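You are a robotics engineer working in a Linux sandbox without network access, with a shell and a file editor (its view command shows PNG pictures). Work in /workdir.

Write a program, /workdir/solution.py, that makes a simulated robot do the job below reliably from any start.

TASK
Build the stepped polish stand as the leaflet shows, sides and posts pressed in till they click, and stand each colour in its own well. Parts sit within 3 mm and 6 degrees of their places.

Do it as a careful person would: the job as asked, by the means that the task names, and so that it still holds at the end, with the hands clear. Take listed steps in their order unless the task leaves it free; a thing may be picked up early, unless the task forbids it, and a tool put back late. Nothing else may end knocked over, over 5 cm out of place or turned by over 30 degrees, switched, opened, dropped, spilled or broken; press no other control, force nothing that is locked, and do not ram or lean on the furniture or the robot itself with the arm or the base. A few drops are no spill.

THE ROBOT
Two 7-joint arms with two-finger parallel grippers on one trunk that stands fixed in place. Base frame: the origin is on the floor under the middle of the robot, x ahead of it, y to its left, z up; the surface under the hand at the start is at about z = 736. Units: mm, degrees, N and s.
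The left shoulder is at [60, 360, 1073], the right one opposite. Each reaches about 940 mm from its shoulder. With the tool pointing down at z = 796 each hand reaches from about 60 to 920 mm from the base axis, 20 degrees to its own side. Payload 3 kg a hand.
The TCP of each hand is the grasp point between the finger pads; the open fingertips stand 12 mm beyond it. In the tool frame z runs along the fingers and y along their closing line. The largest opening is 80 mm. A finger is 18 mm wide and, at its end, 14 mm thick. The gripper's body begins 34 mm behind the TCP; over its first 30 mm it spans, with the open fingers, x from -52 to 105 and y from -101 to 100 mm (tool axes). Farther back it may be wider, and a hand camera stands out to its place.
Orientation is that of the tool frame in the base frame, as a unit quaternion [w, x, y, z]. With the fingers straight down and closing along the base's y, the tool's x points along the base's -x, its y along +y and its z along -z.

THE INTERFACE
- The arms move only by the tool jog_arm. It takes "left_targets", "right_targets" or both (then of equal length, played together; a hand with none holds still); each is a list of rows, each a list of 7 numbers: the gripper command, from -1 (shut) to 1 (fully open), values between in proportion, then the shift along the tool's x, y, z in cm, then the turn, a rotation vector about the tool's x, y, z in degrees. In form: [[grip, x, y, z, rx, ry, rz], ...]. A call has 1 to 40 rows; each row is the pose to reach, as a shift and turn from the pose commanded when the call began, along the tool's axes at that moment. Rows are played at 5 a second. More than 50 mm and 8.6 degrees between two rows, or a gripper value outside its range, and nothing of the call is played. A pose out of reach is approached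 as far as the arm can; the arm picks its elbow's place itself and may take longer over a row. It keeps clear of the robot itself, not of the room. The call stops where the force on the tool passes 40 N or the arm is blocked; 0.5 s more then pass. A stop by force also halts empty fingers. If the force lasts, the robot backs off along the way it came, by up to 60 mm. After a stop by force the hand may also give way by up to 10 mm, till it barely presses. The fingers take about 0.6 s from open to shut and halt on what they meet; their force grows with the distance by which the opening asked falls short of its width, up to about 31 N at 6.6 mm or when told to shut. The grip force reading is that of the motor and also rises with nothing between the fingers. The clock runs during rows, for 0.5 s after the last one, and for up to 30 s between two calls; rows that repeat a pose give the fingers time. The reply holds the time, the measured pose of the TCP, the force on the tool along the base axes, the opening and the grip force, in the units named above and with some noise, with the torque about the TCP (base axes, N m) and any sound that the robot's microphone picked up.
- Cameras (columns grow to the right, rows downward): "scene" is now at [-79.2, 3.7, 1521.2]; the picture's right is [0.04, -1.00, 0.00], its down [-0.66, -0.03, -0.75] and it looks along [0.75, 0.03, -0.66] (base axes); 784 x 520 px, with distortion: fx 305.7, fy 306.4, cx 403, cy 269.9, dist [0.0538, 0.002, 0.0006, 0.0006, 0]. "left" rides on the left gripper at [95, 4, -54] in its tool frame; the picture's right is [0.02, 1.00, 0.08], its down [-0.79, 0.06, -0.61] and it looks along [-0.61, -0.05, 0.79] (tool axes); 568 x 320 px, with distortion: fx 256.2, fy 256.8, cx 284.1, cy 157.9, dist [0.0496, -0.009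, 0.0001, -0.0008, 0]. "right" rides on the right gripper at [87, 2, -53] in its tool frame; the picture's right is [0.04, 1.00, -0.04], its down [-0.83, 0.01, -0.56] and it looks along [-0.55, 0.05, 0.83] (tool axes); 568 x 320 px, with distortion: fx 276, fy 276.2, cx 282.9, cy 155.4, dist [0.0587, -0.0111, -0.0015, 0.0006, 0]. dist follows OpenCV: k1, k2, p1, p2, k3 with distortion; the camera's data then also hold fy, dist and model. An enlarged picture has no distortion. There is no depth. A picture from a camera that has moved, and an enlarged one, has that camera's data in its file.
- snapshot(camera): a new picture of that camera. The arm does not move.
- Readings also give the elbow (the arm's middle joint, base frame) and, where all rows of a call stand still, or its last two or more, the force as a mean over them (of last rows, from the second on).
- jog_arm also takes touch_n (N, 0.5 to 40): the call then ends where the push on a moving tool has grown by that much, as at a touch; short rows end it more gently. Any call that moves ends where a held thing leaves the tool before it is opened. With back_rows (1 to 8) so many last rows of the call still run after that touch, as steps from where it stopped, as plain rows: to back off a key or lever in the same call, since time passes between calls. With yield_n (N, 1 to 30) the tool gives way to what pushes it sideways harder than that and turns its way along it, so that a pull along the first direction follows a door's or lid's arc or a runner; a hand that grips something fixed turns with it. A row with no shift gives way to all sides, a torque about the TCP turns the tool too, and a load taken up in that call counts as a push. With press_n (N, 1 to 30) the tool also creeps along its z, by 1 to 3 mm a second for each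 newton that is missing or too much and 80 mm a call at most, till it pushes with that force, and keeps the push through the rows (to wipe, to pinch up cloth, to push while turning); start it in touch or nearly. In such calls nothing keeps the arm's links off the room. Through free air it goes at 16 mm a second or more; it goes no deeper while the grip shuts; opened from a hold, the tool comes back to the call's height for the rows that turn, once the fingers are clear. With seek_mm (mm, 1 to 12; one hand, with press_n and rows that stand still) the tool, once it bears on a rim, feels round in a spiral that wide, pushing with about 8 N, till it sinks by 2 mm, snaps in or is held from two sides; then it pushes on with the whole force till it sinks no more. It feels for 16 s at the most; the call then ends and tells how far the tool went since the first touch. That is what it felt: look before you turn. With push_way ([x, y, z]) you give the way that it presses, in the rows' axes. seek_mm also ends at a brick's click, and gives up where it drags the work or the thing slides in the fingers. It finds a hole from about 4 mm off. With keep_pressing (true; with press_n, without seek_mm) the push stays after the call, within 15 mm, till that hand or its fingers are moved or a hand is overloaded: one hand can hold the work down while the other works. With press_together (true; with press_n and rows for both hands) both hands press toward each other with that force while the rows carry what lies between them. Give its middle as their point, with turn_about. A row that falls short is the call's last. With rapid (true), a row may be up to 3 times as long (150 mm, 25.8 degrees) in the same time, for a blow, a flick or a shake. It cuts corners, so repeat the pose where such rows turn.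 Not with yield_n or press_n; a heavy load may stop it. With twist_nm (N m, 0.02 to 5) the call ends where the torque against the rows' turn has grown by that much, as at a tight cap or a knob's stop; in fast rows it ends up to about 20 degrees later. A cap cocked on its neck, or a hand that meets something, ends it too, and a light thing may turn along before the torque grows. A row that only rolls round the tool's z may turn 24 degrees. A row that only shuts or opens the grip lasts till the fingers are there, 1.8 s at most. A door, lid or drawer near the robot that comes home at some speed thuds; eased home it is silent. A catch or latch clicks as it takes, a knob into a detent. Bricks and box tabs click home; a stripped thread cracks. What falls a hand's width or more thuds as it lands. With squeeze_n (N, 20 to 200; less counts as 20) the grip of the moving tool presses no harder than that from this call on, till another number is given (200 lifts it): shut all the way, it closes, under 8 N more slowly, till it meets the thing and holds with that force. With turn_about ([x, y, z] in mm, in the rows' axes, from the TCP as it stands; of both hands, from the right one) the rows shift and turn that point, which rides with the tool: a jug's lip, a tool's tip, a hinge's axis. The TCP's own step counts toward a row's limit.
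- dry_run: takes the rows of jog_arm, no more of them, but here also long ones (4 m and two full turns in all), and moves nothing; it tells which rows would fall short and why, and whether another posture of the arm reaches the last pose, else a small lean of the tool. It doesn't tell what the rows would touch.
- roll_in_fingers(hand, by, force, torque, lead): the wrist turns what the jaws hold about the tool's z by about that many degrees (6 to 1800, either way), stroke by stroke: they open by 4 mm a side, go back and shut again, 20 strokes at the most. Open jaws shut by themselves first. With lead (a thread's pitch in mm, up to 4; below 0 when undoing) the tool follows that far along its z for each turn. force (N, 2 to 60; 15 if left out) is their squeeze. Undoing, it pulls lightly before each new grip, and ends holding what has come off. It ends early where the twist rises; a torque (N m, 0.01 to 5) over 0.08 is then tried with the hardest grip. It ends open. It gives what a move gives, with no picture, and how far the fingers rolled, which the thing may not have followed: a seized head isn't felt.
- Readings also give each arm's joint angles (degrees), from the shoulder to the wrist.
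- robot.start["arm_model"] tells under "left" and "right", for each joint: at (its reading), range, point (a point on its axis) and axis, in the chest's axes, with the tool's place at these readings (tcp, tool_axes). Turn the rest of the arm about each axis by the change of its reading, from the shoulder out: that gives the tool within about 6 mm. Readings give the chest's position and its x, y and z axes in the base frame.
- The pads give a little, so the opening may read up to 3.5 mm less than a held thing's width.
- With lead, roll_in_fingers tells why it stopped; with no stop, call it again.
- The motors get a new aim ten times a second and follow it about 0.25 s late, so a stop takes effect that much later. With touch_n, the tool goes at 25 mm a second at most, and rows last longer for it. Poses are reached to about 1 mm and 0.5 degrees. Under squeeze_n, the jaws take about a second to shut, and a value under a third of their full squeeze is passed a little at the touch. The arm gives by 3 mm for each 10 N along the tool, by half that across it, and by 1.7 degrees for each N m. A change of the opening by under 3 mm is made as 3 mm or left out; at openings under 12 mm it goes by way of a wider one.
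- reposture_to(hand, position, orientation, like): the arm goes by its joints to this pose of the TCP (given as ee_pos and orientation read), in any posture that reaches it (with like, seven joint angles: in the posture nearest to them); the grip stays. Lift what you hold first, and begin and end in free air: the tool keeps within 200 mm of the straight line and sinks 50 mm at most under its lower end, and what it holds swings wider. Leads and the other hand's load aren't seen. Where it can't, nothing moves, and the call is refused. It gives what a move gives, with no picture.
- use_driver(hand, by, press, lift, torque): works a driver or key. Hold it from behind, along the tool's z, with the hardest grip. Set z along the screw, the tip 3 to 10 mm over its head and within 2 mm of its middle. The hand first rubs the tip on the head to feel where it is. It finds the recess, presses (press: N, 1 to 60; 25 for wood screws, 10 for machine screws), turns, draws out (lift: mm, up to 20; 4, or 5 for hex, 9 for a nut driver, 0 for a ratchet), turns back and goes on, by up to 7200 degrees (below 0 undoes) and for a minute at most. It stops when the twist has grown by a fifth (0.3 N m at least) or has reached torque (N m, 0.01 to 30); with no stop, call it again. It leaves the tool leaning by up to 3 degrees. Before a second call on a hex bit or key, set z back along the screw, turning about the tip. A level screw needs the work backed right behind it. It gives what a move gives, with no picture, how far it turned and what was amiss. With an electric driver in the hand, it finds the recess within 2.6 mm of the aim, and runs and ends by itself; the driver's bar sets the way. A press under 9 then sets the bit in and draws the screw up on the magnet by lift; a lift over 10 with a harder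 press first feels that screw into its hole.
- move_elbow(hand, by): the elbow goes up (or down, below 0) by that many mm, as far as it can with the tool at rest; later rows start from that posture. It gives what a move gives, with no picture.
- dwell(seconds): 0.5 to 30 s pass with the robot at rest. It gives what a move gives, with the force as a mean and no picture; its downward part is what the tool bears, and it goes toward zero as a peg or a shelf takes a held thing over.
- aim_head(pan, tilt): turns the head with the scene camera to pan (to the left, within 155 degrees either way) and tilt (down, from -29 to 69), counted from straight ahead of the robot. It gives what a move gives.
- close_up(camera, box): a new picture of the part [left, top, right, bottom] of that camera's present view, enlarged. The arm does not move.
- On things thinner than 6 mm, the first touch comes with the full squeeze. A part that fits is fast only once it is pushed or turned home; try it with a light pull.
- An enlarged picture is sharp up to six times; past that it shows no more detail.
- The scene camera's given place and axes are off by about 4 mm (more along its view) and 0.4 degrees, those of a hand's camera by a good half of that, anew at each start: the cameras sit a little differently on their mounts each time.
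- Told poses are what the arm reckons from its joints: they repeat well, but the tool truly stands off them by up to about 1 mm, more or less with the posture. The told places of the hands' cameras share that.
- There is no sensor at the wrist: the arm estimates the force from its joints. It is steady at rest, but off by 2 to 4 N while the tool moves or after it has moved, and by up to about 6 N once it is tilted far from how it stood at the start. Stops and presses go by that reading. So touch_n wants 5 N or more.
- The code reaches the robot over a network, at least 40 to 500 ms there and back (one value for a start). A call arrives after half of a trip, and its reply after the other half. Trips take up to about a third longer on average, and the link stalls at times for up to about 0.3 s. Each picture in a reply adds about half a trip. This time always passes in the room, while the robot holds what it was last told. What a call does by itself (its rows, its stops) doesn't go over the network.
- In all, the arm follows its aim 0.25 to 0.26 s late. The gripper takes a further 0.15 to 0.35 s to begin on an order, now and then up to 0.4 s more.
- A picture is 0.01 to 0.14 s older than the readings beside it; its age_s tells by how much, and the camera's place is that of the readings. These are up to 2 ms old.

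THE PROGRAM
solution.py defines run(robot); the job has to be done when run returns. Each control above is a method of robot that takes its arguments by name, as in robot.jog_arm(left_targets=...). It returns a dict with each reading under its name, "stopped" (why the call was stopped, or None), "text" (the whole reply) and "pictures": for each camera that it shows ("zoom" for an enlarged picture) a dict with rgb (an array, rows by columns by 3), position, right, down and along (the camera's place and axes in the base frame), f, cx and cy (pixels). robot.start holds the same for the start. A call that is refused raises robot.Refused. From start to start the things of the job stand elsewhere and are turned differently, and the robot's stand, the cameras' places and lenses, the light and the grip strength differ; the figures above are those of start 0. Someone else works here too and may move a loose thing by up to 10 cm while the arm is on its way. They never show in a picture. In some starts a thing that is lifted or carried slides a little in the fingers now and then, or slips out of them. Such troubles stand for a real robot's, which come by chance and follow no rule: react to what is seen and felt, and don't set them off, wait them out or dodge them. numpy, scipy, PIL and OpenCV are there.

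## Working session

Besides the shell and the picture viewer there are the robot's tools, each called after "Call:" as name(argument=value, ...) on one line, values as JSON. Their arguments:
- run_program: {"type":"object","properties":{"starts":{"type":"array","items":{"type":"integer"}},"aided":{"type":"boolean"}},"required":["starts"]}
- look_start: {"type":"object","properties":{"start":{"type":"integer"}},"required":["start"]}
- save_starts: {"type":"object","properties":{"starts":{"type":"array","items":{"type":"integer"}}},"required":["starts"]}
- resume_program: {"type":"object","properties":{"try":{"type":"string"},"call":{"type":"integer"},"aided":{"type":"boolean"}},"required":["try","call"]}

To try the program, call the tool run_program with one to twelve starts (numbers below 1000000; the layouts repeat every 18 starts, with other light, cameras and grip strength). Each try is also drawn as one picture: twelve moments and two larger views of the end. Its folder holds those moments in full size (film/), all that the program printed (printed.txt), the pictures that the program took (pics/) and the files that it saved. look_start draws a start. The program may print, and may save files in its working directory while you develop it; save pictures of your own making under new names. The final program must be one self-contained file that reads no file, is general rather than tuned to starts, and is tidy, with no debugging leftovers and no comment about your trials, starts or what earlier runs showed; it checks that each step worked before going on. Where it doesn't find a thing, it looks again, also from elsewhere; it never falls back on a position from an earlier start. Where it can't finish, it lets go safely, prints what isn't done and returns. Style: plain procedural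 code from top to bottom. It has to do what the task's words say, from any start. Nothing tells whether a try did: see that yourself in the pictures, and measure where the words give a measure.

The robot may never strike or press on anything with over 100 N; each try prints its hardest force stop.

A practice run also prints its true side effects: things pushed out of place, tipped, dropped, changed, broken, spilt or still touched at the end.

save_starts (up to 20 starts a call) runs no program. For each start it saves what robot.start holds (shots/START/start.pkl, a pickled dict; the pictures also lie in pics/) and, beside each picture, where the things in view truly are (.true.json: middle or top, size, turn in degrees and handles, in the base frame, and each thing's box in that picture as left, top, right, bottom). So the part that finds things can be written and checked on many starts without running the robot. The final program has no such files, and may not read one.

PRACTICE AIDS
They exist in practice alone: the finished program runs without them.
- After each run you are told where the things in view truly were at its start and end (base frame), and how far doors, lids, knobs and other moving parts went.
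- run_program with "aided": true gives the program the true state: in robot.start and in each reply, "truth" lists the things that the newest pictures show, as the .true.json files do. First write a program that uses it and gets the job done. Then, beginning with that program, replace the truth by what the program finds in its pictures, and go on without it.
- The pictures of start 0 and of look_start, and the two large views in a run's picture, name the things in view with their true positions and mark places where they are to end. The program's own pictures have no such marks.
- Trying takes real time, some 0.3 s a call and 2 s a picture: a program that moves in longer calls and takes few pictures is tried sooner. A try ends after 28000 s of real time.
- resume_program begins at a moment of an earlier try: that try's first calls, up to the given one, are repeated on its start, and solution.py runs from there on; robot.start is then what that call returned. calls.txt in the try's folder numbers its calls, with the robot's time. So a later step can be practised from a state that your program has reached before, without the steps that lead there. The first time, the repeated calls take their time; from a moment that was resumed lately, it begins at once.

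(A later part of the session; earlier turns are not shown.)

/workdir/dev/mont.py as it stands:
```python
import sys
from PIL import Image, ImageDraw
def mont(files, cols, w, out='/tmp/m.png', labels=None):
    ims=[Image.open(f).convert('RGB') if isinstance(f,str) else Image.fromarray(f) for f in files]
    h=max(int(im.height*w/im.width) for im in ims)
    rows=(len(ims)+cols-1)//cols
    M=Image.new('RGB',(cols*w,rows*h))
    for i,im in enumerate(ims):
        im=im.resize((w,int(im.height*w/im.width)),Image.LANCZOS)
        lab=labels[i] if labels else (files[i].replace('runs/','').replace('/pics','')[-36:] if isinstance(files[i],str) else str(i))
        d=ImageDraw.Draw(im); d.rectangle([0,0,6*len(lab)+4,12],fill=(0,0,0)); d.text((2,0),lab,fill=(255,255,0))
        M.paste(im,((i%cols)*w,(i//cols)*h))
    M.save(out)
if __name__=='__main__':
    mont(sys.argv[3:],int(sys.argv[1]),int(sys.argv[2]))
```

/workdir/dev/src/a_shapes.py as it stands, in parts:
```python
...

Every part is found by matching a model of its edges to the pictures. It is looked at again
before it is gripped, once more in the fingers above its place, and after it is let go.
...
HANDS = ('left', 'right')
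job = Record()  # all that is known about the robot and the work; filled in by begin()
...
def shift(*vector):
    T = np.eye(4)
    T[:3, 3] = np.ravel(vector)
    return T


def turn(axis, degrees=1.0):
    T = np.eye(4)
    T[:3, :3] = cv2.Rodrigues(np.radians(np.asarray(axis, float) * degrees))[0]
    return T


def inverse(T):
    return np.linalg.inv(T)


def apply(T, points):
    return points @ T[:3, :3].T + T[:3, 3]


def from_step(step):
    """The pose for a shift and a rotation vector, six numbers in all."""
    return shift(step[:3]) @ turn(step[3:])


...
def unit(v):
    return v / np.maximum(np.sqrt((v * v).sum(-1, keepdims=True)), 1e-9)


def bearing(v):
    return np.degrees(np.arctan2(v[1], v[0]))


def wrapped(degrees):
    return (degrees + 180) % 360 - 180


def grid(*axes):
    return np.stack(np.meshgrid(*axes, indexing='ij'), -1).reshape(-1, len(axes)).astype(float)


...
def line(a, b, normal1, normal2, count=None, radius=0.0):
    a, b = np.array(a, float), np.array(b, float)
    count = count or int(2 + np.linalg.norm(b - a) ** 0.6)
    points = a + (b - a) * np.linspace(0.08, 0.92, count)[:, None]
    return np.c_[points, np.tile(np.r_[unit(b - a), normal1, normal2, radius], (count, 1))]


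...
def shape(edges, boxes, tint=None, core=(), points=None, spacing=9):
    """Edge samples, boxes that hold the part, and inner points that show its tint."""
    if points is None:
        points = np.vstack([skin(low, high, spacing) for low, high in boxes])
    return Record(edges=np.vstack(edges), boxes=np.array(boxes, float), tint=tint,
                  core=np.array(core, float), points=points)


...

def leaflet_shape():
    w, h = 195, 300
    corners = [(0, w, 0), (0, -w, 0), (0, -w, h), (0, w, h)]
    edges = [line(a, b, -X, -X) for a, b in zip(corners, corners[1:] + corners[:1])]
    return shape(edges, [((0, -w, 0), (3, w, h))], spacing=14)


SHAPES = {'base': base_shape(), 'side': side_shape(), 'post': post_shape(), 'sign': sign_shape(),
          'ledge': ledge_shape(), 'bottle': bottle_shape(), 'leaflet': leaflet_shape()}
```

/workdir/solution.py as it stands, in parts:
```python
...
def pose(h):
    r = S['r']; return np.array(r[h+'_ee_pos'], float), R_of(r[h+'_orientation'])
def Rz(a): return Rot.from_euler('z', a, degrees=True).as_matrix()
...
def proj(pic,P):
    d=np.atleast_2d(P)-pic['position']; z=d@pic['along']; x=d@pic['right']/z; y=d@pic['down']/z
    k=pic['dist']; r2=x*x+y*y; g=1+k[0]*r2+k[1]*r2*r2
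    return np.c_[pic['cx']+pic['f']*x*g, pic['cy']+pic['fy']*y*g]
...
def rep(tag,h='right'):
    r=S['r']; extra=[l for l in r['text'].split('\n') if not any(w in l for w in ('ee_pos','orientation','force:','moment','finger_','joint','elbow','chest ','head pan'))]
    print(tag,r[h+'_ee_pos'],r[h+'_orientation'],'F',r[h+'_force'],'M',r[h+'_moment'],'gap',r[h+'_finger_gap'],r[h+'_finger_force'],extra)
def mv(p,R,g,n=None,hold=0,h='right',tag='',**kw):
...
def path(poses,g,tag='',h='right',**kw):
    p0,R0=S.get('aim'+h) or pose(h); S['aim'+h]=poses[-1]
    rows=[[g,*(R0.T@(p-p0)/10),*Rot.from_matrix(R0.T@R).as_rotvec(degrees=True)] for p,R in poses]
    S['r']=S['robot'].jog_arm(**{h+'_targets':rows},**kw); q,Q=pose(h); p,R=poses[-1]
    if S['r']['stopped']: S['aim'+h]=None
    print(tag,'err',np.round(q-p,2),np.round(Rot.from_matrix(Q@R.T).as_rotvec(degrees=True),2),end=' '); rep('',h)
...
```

```bash
cd /workdir
python3 - <<'E'
s=open('dev/src/a_shapes.py').read()
a=s.index('def leaflet_shape'); b=s.index('SHAPES = ')
s=s[:a]+'''def on_chart(x, y):
    """Where the leaflet's view from above shows the point x, y of the base."""
    return np.stack([0 * x, 0.369 * y - 100.3, 0.369 * x + 44.7], -1)


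def leaflet_shape():
    """An A3 board with the frames of the steps and the outline of the view from above."""
    strokes = [((0, -200, z), (0, 200, z)) for z in (6.5, 94, 180, 267)]
    strokes += [((0, y, 94 if abs(y) == 100 else 6.5), (0, y, 267)) for y in range(-200, 201, 100)]
    board = np.array([(0, 209, 0), (0, -209, 0), (0, -209, 298), (0, 209, 298)])
    chart = on_chart(np.array([-92, -92, 92, 92]), np.array([115, -115, -115, 115]))
    for corners in (board, chart):
        strokes += zip(corners, np.roll(corners, 1, 0))
    return shape([line(a, b, -X, -X, 14) for a, b in strokes], [((0, -210, 0), (3, 210, 298))],
                 spacing=14)


'''+s[b:]+'''

def new_part(kind, T):
    return Record(kind=kind, T=T, placed=False, colour=None)


def size_of(kind):
    return 1.0 if kind == 'leaflet' else job.scale


def points_of(kind, T):
    return apply(T, SHAPES[kind].points * size_of(kind))


def boxes_of(kind):
    return SHAPES[kind].boxes * size_of(kind)


def gap_to(boxes, points):
    """The least distance from the points to the boxes; below 0 if one lies inside."""
    if not len(points):
        return np.inf
    out = np.maximum(boxes[:, None, 0] - points, points - boxes[:, None, 1])
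    return (np.sqrt((np.maximum(out, 0) ** 2).sum(-1)) + np.minimum(out.max(-1), 0)).min()


def hand_boxes(hand, opening):
    """Boxes round the fingers, the gripper, its camera and the last link, in the tool's frame."""
    y, camera = opening / 2, job.mount[hand][:3, 3] - 28 * job.mount[hand][:3, 2]
    finger = np.array([((-9, y, -9), (9, y + 14, 12)), ((-10, y + 1, -22), (10, y + 21, -9)),
                       ((-11, y + 1, -36), (11, y + 27, -22))])
    mirrored = np.sort(finger * (1, -1, 1), axis=1)
    body = [((-21, -102, -56), (21, 102, -34)), ((-31, -103, -101), (31, 103, -56)),
            ((-53, -26, -92), (-20, 26, -43)), (camera - 26, camera + 26),
            ((30, -10, -104), (95, 12, -64)),
            ((-45, -28, -165), (45, 28, -100)), ((-28, -45, -165), (28, 45, -100)),
            ((0, 0, -165), (72, 72, -122))]
    return np.concatenate([finger, mirrored, body])
'''
open('dev/src/a_shapes.py','w').write(s)
E
cat > dev/src/b_vision.py <<'E'


# ---------------------------------------------------------------- pictures

DIRECTIONS = 12  # bins for the direction of an edge in a picture


def camera_pose(picture):
    T = shift(picture['position'])
    axes = np.c_[picture['right'], picture['down'], picture['along']]
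    T[:3, :3] = Rotation.from_matrix(axes).as_matrix()
    return T


def tool_pose(hand):
    w, x, y, z = job.reply[hand + '_orientation']
    T = shift(job.reply[hand + '_ee_pos'])
    T[:3, :3] = Rotation.from_quat([x, y, z, w]).as_matrix()
    return T


def make_view(camera, picture):
    rgb = np.asarray(picture['rgb'], np.float32)
    hands = [(tool_pose(h), hand_boxes(h, job.reply[h + '_finger_gap'])) for h in HANDS]
    return Record(camera=camera, T=camera_pose(picture) @ job.correction[camera], rgb=rgb,
                  image=cv2.GaussianBlur(np.sqrt((rgb + 8) * 255), (0, 0), 0.9),
                  focal=(picture['f'], picture.get('fy', picture['f'])),
                  centre=(picture['cx'] - 0.5, picture['cy'] - 0.5), dist=picture.get('dist'),
                  size=np.array(rgb.shape[1::-1]), hands=hands, edge_distance=None)


def project(view, points):
    """The pixels of points; those behind the camera land far outside the picture."""
    d = (points - view.T[:3, 3]) @ view.T[:3, :3]
    depth = np.maximum(d[..., 2], 1e-3)
    x, y = np.clip(d[..., 0] / depth, -2, 2), np.clip(d[..., 1] / depth, -2, 2)
    if view.dist is not None:
        k1, k2, p1, p2, k3 = view.dist
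        r2 = np.minimum(x * x + y * y, 3)
        gain = 1 + r2 * (k1 + r2 * (k2 + r2 * k3))
        x, y = (x * gain + 2 * p1 * x * y + p2 * (r2 + 2 * x * x),
                y * gain + p1 * (r2 + 2 * y * y) + 2 * p2 * x * y)
    return np.stack([x, y], -1) * view.focal + view.centre


def in_picture(view, pixels, border=3):
    return ((pixels > border) & (pixels < view.size - 1 - border)).all(-1)


def cells(view, pixels):
    """Row and column indices for pixels."""
    index = np.clip(np.rint(pixels), 0, view.size - 1).astype(int)
    return index[..., 1], index[..., 0]


def snapshot(camera):
    job.reply = job.robot.snapshot(camera=camera)
    return make_view(camera, job.reply['pictures'][camera])


def close_up(wide, points):
    """A new picture of that part of an unenlarged view in which the points lie."""
    pixels = np.clip(project(wide, points), 0, wide.size)
    low, high = pixels.min(0), pixels.max(0)
    half = np.clip(((high - low) / wide.size).max(), 1 / 6, 1) * wide.size / 2
    middle = np.clip((low + high) / 2, half, wide.size - half)
    box = np.rint(np.r_[middle - half, middle + half]).astype(int).tolist()
    job.reply = job.robot.close_up(camera=wide.camera, box=box)
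    return make_view(wide.camera, job.reply['pictures']['zoom'])


def balanced(view):
    """The picture without its colour cast, which is judged by its greyer pixels."""
    pixels = view.rgb[::4, ::4].reshape(-1, 3) + 1
    pixels = pixels[pixels.mean(1) > np.percentile(pixels.mean(1), 20) - 1]
    cast = np.ones(3)
    for _ in range(3):
        tinge = np.log(pixels / cast).std(1)
        grey = pixels[tinge <= np.percentile(tinge, 40)]
        cast = np.median(grey / grey.mean(1, keepdims=True), 0)
    return cv2.GaussianBlur((view.rgb / cast).astype(np.float32), (0, 0), 0.8)


def tint_mask(view, tint):
    hue, saturation, value = cv2.split(cv2.cvtColor(balanced(view), cv2.COLOR_RGB2HSV))
    middle, width = {'wood': (36, 22), 'pink': (335, 24)}[tint]
    return (abs(wrapped(hue - middle)) < width) & (saturation > 0.24) & (value > 18)


def edge_distance(view):
    """For each direction, every pixel's distance to the nearest edge that runs that way."""
    if view.edge_distance is None:
        gx, gy = (cv2.Sobel(view.image, cv2.CV_32F, *order) for order in ((1, 0), (0, 1)))
        channel = (gx * gx + gy * gy).argmax(2)[..., None]
        gx, gy = (np.take_along_axis(g, channel, 2)[..., 0] for g in (gx, gy))
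        least = max(14, 3 * np.percentile(np.hypot(gx, gy), 35))
        edges = cv2.Canny(gx.astype(np.int16), gy.astype(np.int16), least, 1.5 * least,
                          L2gradient=True) > 0
        direction = np.degrees(np.arctan2(gx, -gy))
        maps = []
        for k in range(DIRECTIONS):
            alike = abs(wrapped(2 * direction - 360 * k / DIRECTIONS)) < 400 / DIRECTIONS
            maps.append(cv2.distanceTransform(np.uint8(~(edges & alike)), cv2.DIST_L2, 3))
        view.edge_distance = np.array(maps)
    return view.edge_distance


# ---------------------------------------------------------------- matching shapes to pictures

def outline(kind, poses, view, every=1):
    """The edge samples of a shape at each pose: points, directions, and which face the camera."""
    edges, size = SHAPES[kind].edges[::every], size_of(kind)
    R, origin = poses[:, :3, :3], poses[:, None, :3, 3]
    sight = unit((view.T[:3, 3] - origin) @ R - edges[:, :3] * size)
    points = (edges[:, :3] + edges[:, 12:] * unit(np.cross(edges[:, 3:6], sight))) * size
    facing = np.maximum((sight * edges[:, 6:9]).sum(-1), (sight * edges[:, 9:12]).sum(-1)) > 0.06
    facing = (facing | (edges[:, 12] != 0)) & (abs((sight * edges[:, 3:6]).sum(-1)) < 0.99)
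    back = R.transpose(0, 2, 1)
    return points @ back + origin, edges[:, 3:6] @ back, facing


def hidden(points, view, part):
    """Which of a part's points lie behind a hand, another part or the part itself."""
    blocks = view.hands + [(p.T, boxes_of(p.kind)) for p in job.parts if p is not part]
    if part.kind == 'side':
        blocks.append((part.T, boxes_of('side') + [[0.4], [-0.4]]))
    result = np.zeros(len(points), bool)
    for T, boxes in blocks:
        eye = apply(inverse(T), view.T[:3, 3])
        rays = apply(inverse(T), points) - eye + 1e-9
        reach = (boxes[:, :, None] - eye) / rays
        enter, leave = reach.min(1).max(-1), reach.max(1).min(-1)
        short = 1 - 2 / np.linalg.norm(rays, axis=1)
        result |= ((enter < leave) & (enter > 0.12) & (enter < short)).any(0)
    return result


def likeness(kind, poses, view, slack, every=1):
    """For each pose, the share of the shape's edges that the picture has within slack mm."""
    result = []
    for batch in np.array_split(poses, len(poses) // 1500 + 1):
        points, along, facing = outline(kind, batch, view, every)
        pixels = project(view, points)
        run = project(view, points + along) - pixels
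        way = np.rint(np.arctan2(run[..., 1], run[..., 0]) * DIRECTIONS / np.pi).astype(int)
        off = edge_distance(view)[(way % DIRECTIONS, *cells(view, pixels))]
        allowed = 1.5 + slack * view.focal[0] / np.linalg.norm(points - view.T[:3, 3], axis=-1)
        match = np.where(in_picture(view, pixels), np.clip(1 - (off / allowed) ** 2, 0, 1), 0.3)
        result.append((match * facing).sum(1) / np.maximum(facing.sum(1), 1))
    return np.concatenate(result)


def measure(part, view, reach):
    """How far the picture's edges lie from the part's visible edge samples, across them.

    Gives the samples, the directions across, the offsets in mm (nan where the picture has no
    edge within reach) and the size of a pixel at each sample.
    """
    points, along, facing = (a[0] for a in outline(part.kind, part.T[None], view))
    seen = facing & in_picture(view, project(view, points))
    seen[seen] = ~hidden(points[seen], view, part)
    points, along = points[seen], along[seen]
    across = unit(np.cross(along, points - view.T[:3, 3]))
    pixel = (points - view.T[:3, 3]) @ view.T[:3, 2] / view.focal[0]
    if not len(points):
        return points, across, pixel, pixel
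    width = np.maximum(reach / pixel, 2)[:, None]
    steps = np.arange(-int(width.max()) - 2, int(width.max()) + 2.1, 0.5)
    probes = points[:, None] + (across * pixel[:, None])[:, None] * steps[:, None]
    profile = 0
    for side in (-1, 0, 1):
        at = project(view, probes + side * (along * pixel[:, None])[:, None]).astype(np.float32)
        profile += cv2.remap(view.image, at, None, cv2.INTER_CUBIC, None, cv2.BORDER_REPLICATE) / 3
    slope = np.linalg.norm(profile[:, 2:] - profile[:, :-2], axis=2)
    before, here, after, steps = slope[:, :-2], slope[:, 1:-1], slope[:, 2:], steps[2:-2]
    peaks = (here > before) & (here >= after) & (here > 3) & (abs(steps) <= width)
    merit = peaks * np.sqrt(here) * np.exp(-(steps / width) ** 2)
    best = np.arange(len(points)), merit.argmax(1)
    bend = np.minimum(before[best] - 2 * here[best] + after[best], -1e-6)
    offset = (steps[best[1]] + 0.25 * (before[best] - after[best]) / bend) * pixel
    return points, across, np.where(peaks.any(1), offset, np.nan), pixel


def weighted_edges(part, view, reach):
    """The edges that were found, each weighted by how sharp and how credible it is."""
    points, across, offset, pixel = measure(part, view, reach)
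    weight = 1 / np.hypot(1.2 * pixel, 0.3) / np.hypot(1, offset / np.hypot(0.5 * pixel, reach / 4))
    found = np.isfinite(offset)
    return points[found], (across * weight[:, None])[found], (offset * weight)[found]


def step_effect(frame, points, across):
    """How a step in that frame moves the points across their edges."""
    moments = np.radians(np.cross(points - frame[:3, 3], across))
    return np.c_[across @ frame[:3, :3], moments @ frame[:3, :3]]


def support(parts, views):
    """The share of the parts' visible edges that the pictures confirm."""
    hits = []
    for part, view in itertools.product(parts, views):
        _, _, offset, pixel = measure(part, view, 0.8)
        hits.append(abs(np.nan_to_num(offset, nan=9)) < np.hypot(0.8 * pixel, 0.4))
    hits = np.concatenate(hits)
    return hits.sum() / (len(hits) + 4)


def fit(parts, views, frame, spread, reaches=(3, 2, 1.2, 0.8, 0.8)):
    """Move the parts as one until their edges lie on those of the pictures; gives the support.

    spread tells how far they may well be off, as a step in the given frame.
    """
    starts, step, spread = [part.T for part in parts], np.zeros(6), np.array(spread, float)
    for reach in reaches:
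        A, b = [np.eye(6)], [-step]
        for part, view in itertools.product(parts, views):
            points, across, offset = weighted_edges(part, view, reach)
            A.append(step_effect(frame, points, across) * spread)
            b.append(offset)
        step += np.linalg.lstsq(np.vstack(A), np.concatenate(b), rcond=None)[0]
        for part, start in zip(parts, starts):
            part.T = frame @ from_step(step * spread) @ inverse(frame) @ start
    return support(parts, views)


def fit_on_mat(part, views, reaches=(3, 2, 1.2, 0.8, 0.8), rise=0.0):
    middle = points_of(part.kind, part.T).mean(0)
    return fit([part], views, shift(middle), (4, 4, rise, 0, 0, 6), reaches)


def calibrate(base, views, reaches):
    """Fit the base's pose, the kit's size and the cameras' errors to all the views at once."""
    cameras = list(job.correction)
    spread = np.r_[30, 30, 30, 0, 0, 10, 0.05,
                   np.ravel([[4] * 3 + [0.4] * 3 if c == 'scene' else [2.2] * 3 + [0.25] * 3
                             for c in cameras]), [0.35] * 3 * len(views)]
    total = np.zeros(len(spread))
    for reach in reaches:
        A, b = [np.eye(len(spread))], [-total]
        for i, view in enumerate(views):
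            points, across, offset = weighted_edges(base, view, reach)
            c, rows = 7 + 6 * cameras.index(view.camera), np.zeros((len(points), len(spread)))
            rows[:, :6] = step_effect(base.T, points, across)
            rows[:, 6] = ((points - base.T[:3, 3]) * across).sum(1)
            rows[:, c:c + 6] = -step_effect(view.T, points, across)
            rows[:, 25 + 3 * i:28 + 3 * i] = -across  # the arm's own error in this posture
            A.append(rows * spread)
            b.append(offset)
        step = np.linalg.lstsq(np.vstack(A), np.concatenate(b), rcond=None)[0]
        total += step
        step = step * spread
        base.T = base.T @ from_step(step[:6])
        job.scale *= 1 + step[6]
        errors = dict(zip(cameras, map(from_step, step[7:25].reshape(3, 6))))
        for camera in cameras:
            job.correction[camera] = job.correction[camera] @ errors[camera]
        for view, own in zip(views, step[25:].reshape(-1, 3)):
            view.T = shift(own) @ view.T @ errors[view.camera]


# ---------------------------------------------------------------- finding parts on the mat

def resting_poses(kind, fallen):
    """The ways a part can rest, with its middle over the origin."""
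    tips = [np.eye(4)]
    if fallen:
        tips = {'side': [turn(X, 90), turn(X, -90)], 'post': [turn(X, 90), turn(Y, 90)],
                'sign': [turn(Y, 90), turn(Y, -90)], 'bottle': [turn(Y, 90)],
                'ledge': [turn(Y, 90), turn(Y, 180)]}[kind]
    poses = []
    for tip in tips:
        points = points_of(kind, tip)
        middle = (points.min(0) + points.max(0)) / 2
        rest = shift(-middle[0], -middle[1], -points[:, 2].min()) @ tip
        if kind == 'bottle' and not fallen:
            return [rest]
        step = min(15, np.degrees(8 / np.ptp(points[:, :2], axis=0).max()))
        span = 180 if kind in ('post', 'ledge') and not fallen else 360
        poses += [turn(Z, yaw) @ rest for yaw in np.arange(0, span, step)]
    return poses


def tinted_poses(kind, view, spots, rests):
    """The poses, of all rests at all spots, at which the picture has the part's tint."""
    tint, core = SHAPES[kind].tint, SHAPES[kind].core * size_of(kind)
    mask = tint and tint_mask(view, tint)
    poses = []
    for rest in rests:
        left, misses = spots, np.zeros(len(spots))
        for point in core:
            pixels = project(view, left + apply(rest, point))
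            misses = misses + ~(mask[cells(view, pixels)] & in_picture(view, pixels))
            left, misses = left[misses <= len(core) / 4], misses[misses <= len(core) / 4]
        batch = np.tile(rest, (len(left), 1, 1))
        batch[:, :3, 3] += left
        poses.append(batch)
    return np.concatenate(poses)


def best_poses(kind, poses, view, slack, count):
    """The poses that match the picture best, no two of them much alike."""
    every = max(1, len(SHAPES[kind].edges) // 45)
    if len(poses) > 3000:
        poses = poses[np.argsort(-likeness(kind, poses, view, slack, every))[:3000]]
    poses = poses[np.argsort(-likeness(kind, poses, view, slack))]
    chosen = []
    while len(poses) and len(chosen) < count:
        chosen.append(poses[0])
        change = abs(poses - poses[0])
        poses = poses[(change[:, :3, 3].max(1) > 2 * slack) | (change[:, :3, :3].max((1, 2)) > 0.4)]
    return chosen


def overlaps(part):
    points = points_of(part.kind, part.T)
    return any(gap_to(boxes_of(other.kind), apply(inverse(other.T), points)) < -3.5
               or gap_to(boxes_of(other.kind), apply(inverse(other.T), points.mean(0)[None])) < 2
               for other in job.parts if other is not part)


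def free_spots(centre, half, spacing):
    """A grid of places on the mat round a point of it, less those that known parts cover."""
    frame = shift(*centre[:2], job.base.T[2, 3]) @ turn(Z, bearing(job.base.T[:3, 0]))
    spots = apply(frame, grid(*(np.arange(-h, h + 1, spacing) for h in half), [0]))
    for part in job.parts:
        local = apply(inverse(part.T), spots + 4 * Z)
        for low, high in boxes_of(part.kind):
            free = ((local < low) | (local > high)).any(1)
            spots, local = spots[free], local[free]
    return spots


def find(kind, view, centre, half, wanted=1, fallen=False):
    """Add up to so many parts of that kind, seen round that place, to the known ones."""
    spacing = 2 if kind in ('bottle', 'post') and not fallen else 3.5
    poses = tinted_poses(kind, view, free_spots(centre, half, spacing), resting_poses(kind, fallen))
    guesses = [new_part(kind, T) for T in best_poses(kind, poses, view, spacing, 12 + 4 * wanted)]
    found = []
    while guesses and len(found) < wanted:
        scores = [fit_on_mat(g, [view], (0.8,) if found else (3, 2, 1.2, 0.8)) for g in guesses]
        if max(scores) < 0.6:
            break
        found.append(guesses.pop(int(np.argmax(scores))))
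        job.parts.append(found[-1])
        guesses = [g for g in guesses if not overlaps(g)]
    return found


def find_base(wide):
    """The base, roughly, and a close picture of it; its height is yet to be measured."""
    spots = grid(np.arange(250, 1000, 8), np.arange(-800, 800, 8), [745])
    spots = spots[abs(np.hypot(spots[:, 0], spots[:, 1]) - 720) < 280]
    poses = tinted_poses('base', wide, spots, [turn(Z, yaw) for yaw in range(-70, 71, 4)])
    for T in best_poses('base', poses, wide, 8, 2):
        view = close_up(wide, apply(T, grid((-135, 135), (-160, 160), [10])))
        near = grid(*[np.arange(-15, 16, 3)] * 2, [0], [0], [0], np.arange(-6, 7, 2))
        near = np.array([T @ from_step(step) for step in near])
        results = []
        for job.scale in np.arange(0.89, 1.08, 0.015):
            base = new_part('base', best_poses('base', near, view, 3, 1)[0])
            results.append((fit_on_mat(base, [view]), job.scale, base))
        score, job.scale, base = max(results, key=lambda result: result[0])
        if score > 0.55:
            return base, view
    return None, None


def find_leaflet(view):
    spots = apply(job.base.T, grid(np.arange(110, 330, 6), np.arange(-260, 261, 6), [-3]))
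    yaw = bearing(job.base.T[:3, 0])
    rests = [turn(Z, yaw + off) @ turn(Y, 30) for off in range(-30, 31, 3)]
    poses = best_poses('leaflet', tinted_poses('leaflet', view, spots, rests), view, 6, 4)
    guesses = [new_part('leaflet', T) for T in poses]
    scores = [fit([g], [view], g.T, (8, 8, 4, 0.3, 2, 4), (8, 6, 4, 2, 1.2)) for g in guesses]
    return guesses[int(np.argmax(scores))] if max(scores) > 0.35 else None
E
cat > dev/build.py <<'E'
import glob,sys
def source(): return ''.join(open(f).read() for f in sorted(glob.glob('/workdir/dev/src/*.py')))
if __name__=='__main__':
    s=source()
    for a in sys.argv[1:]: s+='\n\n'+open(f'/workdir/dev/{a}.py').read()
    open('/workdir/solution.py','w').write(s); print(len(s.split('\n')),'lines')
E
cat > dev/env.py <<'E'
import sys,pickle,time; sys.path.insert(0,'/workdir/dev')
from build import source
open('/tmp/sol.py','w').write(source())
exec(compile(source(),'/tmp/sol.py','exec'),globals())
from mont import mont
np.set_printoptions(precision=2,suppress=True,linewidth=200)
def load(f): return pickle.load(open(f,'rb'))
def draw(view,parts=None,k=1):
    im=cv2.resize(np.clip(view.rgb,0,255).astype(np.uint8),None,fx=k,fy=k,interpolation=cv2.INTER_CUBIC)
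    for p in parts or job.parts:
        pts,ac,off,px=measure(p,view,.8); ok=abs(np.nan_to_num(off,nan=9))<np.hypot(.8*px,.4)
        for u,o in zip(project(view,pts),ok): cv2.circle(im,tuple(int(v) for v in np.rint(((u+.5)*k-.5)*8)),10,(0,255,0) if o else (0,80,255),-1,cv2.LINE_AA,3)
    return im
def xya(T): return np.r_[T[:3,3],bearing(T[:3,0])]
E
cat > dev/t1.py <<'E'
from env import *
ims=[]
for n in map(int,sys.argv[1:]):
    D=f'/workdir/runs/004_start{n}/'; st=load(f'/workdir/shots/{n}/start.pkl'); job.reply=st
    job.correction={c:np.eye(4) for c in ('scene',)+HANDS}; job.mount={h:inverse(tool_pose(h))@camera_pose(st['pictures'][h]) for h in HANDS}
    job.reply=dict(st,left_ee_pos=[0,900,1000],right_ee_pos=[0,-900,1000]); job.scale=.97; job.parts=[]
    job.robot=Record(close_up=lambda **k:dict(job.reply,pictures={'zoom':load(D+'z3.pkl')}))
    t=time.time(); wide=make_view('scene',load(D+'scene.pkl')); job.base,v=find_base(wide); job.parts=[job.base]
    T=load(D+'truth.pkl'); z=T[0]['foot_top_z'][0]; k=(v.T[2,3]-z)/(v.T[2,3]-745); job.scale*=k; job.base.T[:3,3]=v.T[:3,3]+k*(job.base.T[:3,3]-v.T[:3,3])
    print(n,xya(job.base.T),round(job.scale,3),round(support([job.base],[v]),2),round(time.time()-t,1))
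    job.scale=max([t for t in T if 'ledge' in t['name']][0]['size'])/226
    V=[make_view('scene',load(D+f'z{i}.pkl')) for i in range(3)]
    t=time.time(); L=find_leaflet(V[0]); print('  leaflet',xya(inverse(job.base.T)@L.T),support([L],V[:1]),round(time.time()-t,1)); job.parts.append(L)
    for kind,w,i,y in(('bottle',12,1,-270),('side',2,1,-270),('post',2,1,-270),('ledge',3,2,270),('sign',1,2,270)):
        t=time.time(); f=find(kind,V[i],apply(job.base.T,np.array([-20,y,0])),(190,190),w+1)
        print('  ',kind,len(f),np.array([support([p],[V[i]]) for p in f]),round(time.time()-t,1))
    ims+=[draw(x) for x in V]
mont(ims[:9],3,620)
E
cd dev && python3 t1.py 1 2 8
```

```text
1 [ 705.92 -130.67  753.    -12.52] 0.955 0.98 2.1
  leaflet [209.96 -22.66  -5.21  12.55] 0.7024793388429752 1.4
   bottle 12 [0.91 0.87 0.83 0.85 0.83 0.81 0.88 0.8  0.85 0.78 0.75 0.73] 2.2
   side 2 [0.86 0.69] 1.7
   post 3 [0.87 0.85 0.66] 1.1
   ledge 3 [0.75 0.74 0.72] 2.7
   sign 1 [0.67] 0.8
2 [720.77  51.02 751.     3.29] 0.928 0.76 1.8
  leaflet [ 199.67 -110.3    -6.24   -2.82] 0.8067226890756303 1.3
   bottle 12 [0.9  0.88 0.88 0.85 0.85 0.82 0.83 0.78 0.79 0.78 0.77 0.73] 2.3
   side 3 [0.9 0.8 0.6] 1.6
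   post 3 [0.86 0.84 0.69] 1.2
   ledge 2 [0.61 0.62] 2.0
   sign 1 [0.6] 0.7
8 [633.12 380.44 743.    31.46] 0.922 0.99 1.7
  leaflet [176.87  -0.85   1.02  -9.82] 0.8512396694214877 1.3
   bottle 12 [0.87 0.83 0.82 0.82 0.8  0.79 0.78 0.78 0.75 0.73 0.73 0.6 ] 2.3
   side 2 [0.93 0.96] 1.4
   post 3 [0.92 0.81 0.66] 1.1
   ledge 3 [0.86 0.8  0.75] 2.1
   sign 1 [0.72] 0.7
```

View /tmp/m.png

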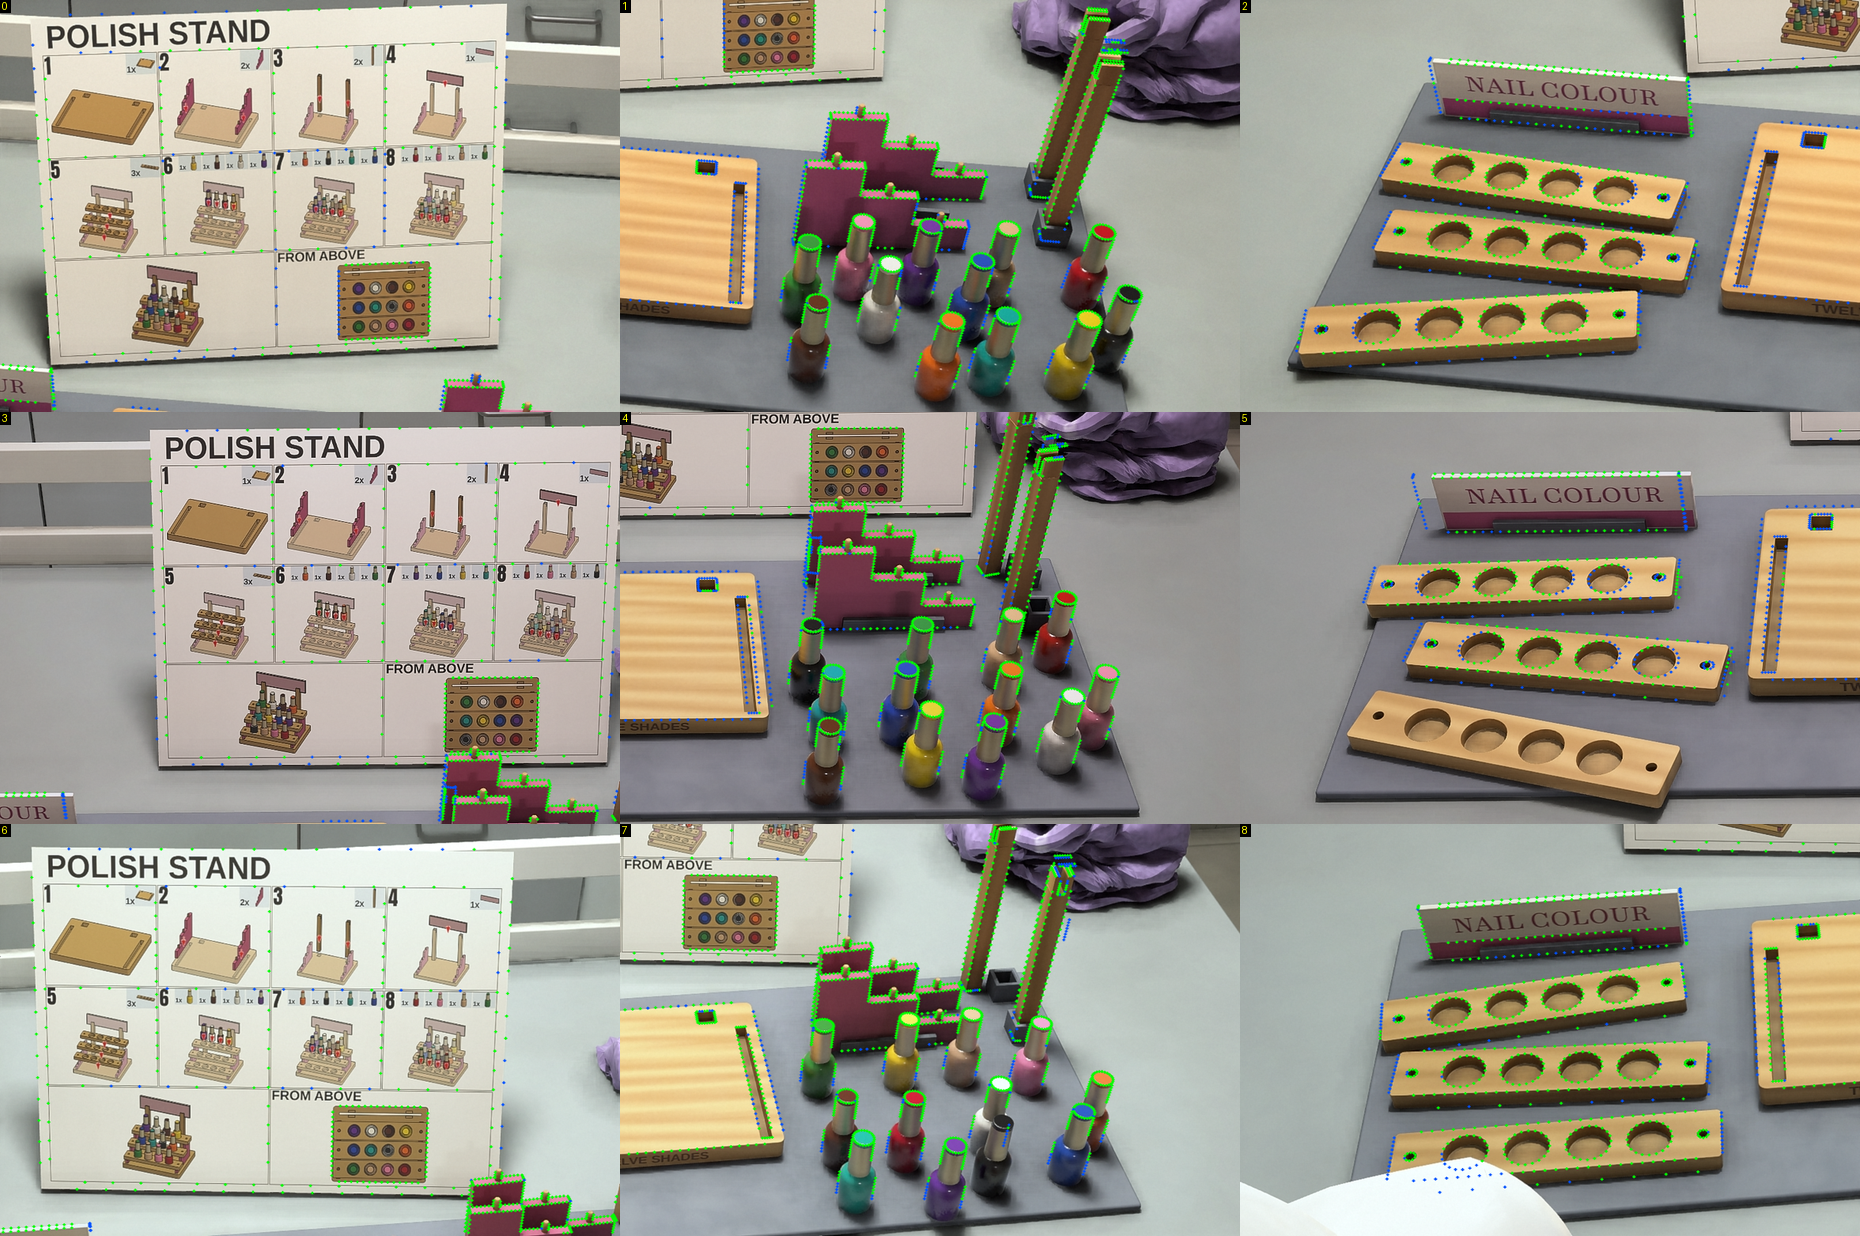

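```bash
cd /workdir/dev && sed -i "s/^    job.scale=max.*/    print('  ',[t['size'] for t in T if 'ledge' in t['name'] or 'sign' in t['name']])/" t1.py && sed -i "s/        print('  ',kind,len(f).*/        print('  ',kind,len(f),np.array([support([p],[V[i]]) for p in f])[-3:],end=''+'\\\\n'*(kind=='sign'))/" t1.py && python3 t1.py 2 3 4 5 6 7 9 10 11 12 1 8
```

```text
2 [720.77  51.02 751.     3.29] 0.928 0.76 1.9
   [[190.0, 5.0, 51.0], [215.0, 42.0, 13.0], [215.0, 42.0, 13.0], [215.0, 42.0, 13.0]]
  leaflet [ 199.67 -110.3    -6.24   -2.82] 0.8067226890756303 1.4
   bottle 12 [0.83 0.8  0.77]   side 3 [0.81 0.76 0.61]   post 3 [0.82 0.88 0.76]   ledge 3 [0.98 0.97 0.97]   sign 1 [0.82]
3 [726.04  47.76 753.     3.44] 0.985 0.75 1.9
   [[200.0, 5.0, 54.0], [226.0, 44.0, 14.0], [226.0, 44.0, 14.0], [226.0, 44.0, 14.0]]
  leaflet [174.43 -13.61  -1.6   -0.26] 0.8347107438016529 1.3
   bottle 13 [0.83 0.8  0.63]   side 2 [0.89 0.87]   post 3 [0.88 0.72 0.74]   ledge 3 [0.86 0.81 0.78]   sign 1 [0.81]
4 [721.   -95.42 746.    -7.65] 0.934 0.63 1.7
   [[189.0, 5.0, 51.0], [214.0, 42.0, 13.0], [214.0, 42.0, 13.0], [214.0, 42.0, 13.0]]
  leaflet [201.23   1.07   3.3   11.7 ] 0.6623931623931624 1.3
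   bottle 12 [0.76 0.75 0.83]   side 2 [0.88 0.88]   post 3 [0.76 0.79 0.76]   ledge 3 [0.74 0.74 0.75]   sign 1 [0.79]
5 [743.8   60.06 748.     2.1 ] 0.991 0.78 1.9
   [[196.0, 5.0, 53.0], [221.0, 43.0, 14.0], [221.0, 43.0, 14.0], [221.0, 43.0, 14.0]]
  leaflet [189.13  19.22   1.78  -6.98] 0.5938864628820961 1.3
   bottle 13 [0.77 0.77 0.67]   side 2 [0.88 0.84]   post 3 [0.9  0.82 0.77]   ledge 3 [0.95 0.92 0.91]   sign 1 [0.7]
6 [ 709.41 -135.63  740.    -12.9 ] 0.941 0.65 1.8
   [[193.0, 5.0, 52.0], [218.0, 42.0, 14.0], [218.0, 42.0, 14.0], [218.0, 42.0, 14.0]]
  leaflet [176.24 -10.55 -11.    -3.29] 0.6446280991735537 1.3
   bottle 13 [0.78 0.87 0.62]   side 2 [0.97 0.87]   post 3 [0.94 0.82 0.8 ]   ledge 3 [0.88 0.77 0.75]   sign 1 [0.79]
7 [713.22 177.54 749.    12.53] 0.96 0.99 1.8
   [[192.0, 5.0, 52.0], [217.0, 42.0, 13.0], [217.0, 42.0, 13.0], [217.0, 42.0, 13.0]]
  leaflet [186.64  -1.03   2.96  -1.22] 0.7644628099173554 1.3
   bottle 13 [0.79 0.78 0.62]   side 2 [0.89 0.88]   post 3 [0.94 0.   0.86]   ledge 3 [0.98 0.98 0.97]   sign 1 [0.86]
9 [722.89 -84.42 755.    -7.13] 0.953 0.96 1.8
   [[192.0, 5.0, 52.0], [217.0, 42.0, 13.0], [217.0, 42.0, 13.0], [217.0, 42.0, 13.0]]
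  leaflet [176.97 -66.27  -0.15  -7.24] 0.6413502109704642 1.3
   bottle 13 [0.85 0.8  0.62]   side 2 [0.93 0.97]   post 3 [0.93 0.89 0.79]   ledge 3 [0.98 0.96 0.96]   sign 2 [0.94 0.62]
10 [733.2  170.46 748.    12.82] 0.961 0.78 1.8
   [[198.0, 5.0, 53.0], [224.0, 44.0, 14.0], [224.0, 44.0, 14.0], [224.0, 44.0, 14.0]]
  leaflet [193.48  21.52  -9.18   2.22] 0.7644628099173554 1.3
   bottle 13 [0.88 0.81 0.6 ]   side 3 [0.9  0.95 0.62]   post 3 [0.96 0.86 0.74]   ledge 3 [0.78 0.77 0.73]   sign 1 [0.73]
11 [742.47 193.   744.    13.48] 0.981 0.94 1.8
   [[198.0, 5.0, 53.0], [224.0, 44.0, 14.0], [224.0, 44.0, 14.0], [224.0, 44.0, 14.0]]
  leaflet [202.74  -7.87   2.02  -2.32] 0.8577405857740585 1.3
   bottle 12 [0.81 0.78 0.78]   side 2 [0.94 0.86]   post 3 [0.86 0.63 0.64]   ledge 3 [0.85 0.85 0.82]   sign 1 [0.81]
12 [741.24 -71.01 754.    -7.85] 0.939 0.91 1.7
   [[188.0, 5.0, 51.0], [213.0, 41.0, 13.0], [213.0, 41.0, 13.0], [213.0, 41.0, 13.0]]
  leaflet [190.28 -12.97   5.6   -9.05] 0.7838983050847458 1.4
   bottle 13 [0.75 0.73 0.62]   side 2 [0.92 0.96]   post 3 [0.79 0.83 0.8 ]   ledge 3 [0.98 0.98 0.97]   sign 1 [0.87]
1 [ 705.92 -130.67  753.    -12.52] 0.955 0.98 1.8
   [[194.0, 5.0, 52.0], [219.0, 43.0, 14.0], [219.0, 43.0, 14.0], [219.0, 43.0, 14.0]]
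  leaflet [209.96 -22.66  -5.21  12.55] 0.7024793388429752 1.4
   bottle 12 [0.8  0.85 0.8 ]   side 2 [0.86 0.96]   post 3 [0.85 0.85 0.61]   ledge 3 [0.97 0.97 0.97]   sign 1 [0.82]
8 [633.12 380.44 743.    31.46] 0.922 0.99 1.8
   [[186.0, 5.0, 50.0], [210.0, 41.0, 13.0], [210.0, 41.0, 13.0], [210.0, 41.0, 13.0]]
  leaflet [176.87  -0.85   1.02  -9.82] 0.8512396694214877 1.4
   bottle 13 [0.85 0.72 0.6 ]   side 2 [0.97 0.89]   post 3 [0.91 0.66 0.68]   ledge 3 [0.97 0.97 0.87]   sign 1 [0.88]
```

```bash
cd /workdir/dev && cat > t2.py <<'E'
from env import *
ims=[]
for n in map(int,sys.argv[1:]):
    D=f'/workdir/runs/004_start{n}/'; st=load(f'/workdir/shots/{n}/start.pkl'); job.reply=st
    job.correction={c:np.eye(4) for c in ('scene',)+HANDS}; job.mount={h:inverse(tool_pose(h))@camera_pose(st['pictures'][h]) for h in HANDS}
    job.reply=dict(st,left_ee_pos=[0,900,1000],right_ee_pos=[0,-900,1000]); job.scale=.97; job.parts=[]
    job.robot=Record(close_up=lambda **k:dict(job.reply,pictures={'zoom':load(D+'z3.pkl')}))
    t=time.time(); wide=make_view('scene',load(D+'scene.pkl')); job.base,v=find_base(wide); job.parts=[job.base]
    print(n,job.scale,support([job.base],[v])); ims.append(draw(v))
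mont(ims[:4],2,700)
E
python3 t2.py 2 4 6 10
```

```text
2 0.935 0.7649253731343284
4 0.935 0.6343283582089553
6 0.935 0.6492537313432836
10 0.9650000000000001 0.7835820895522388
```

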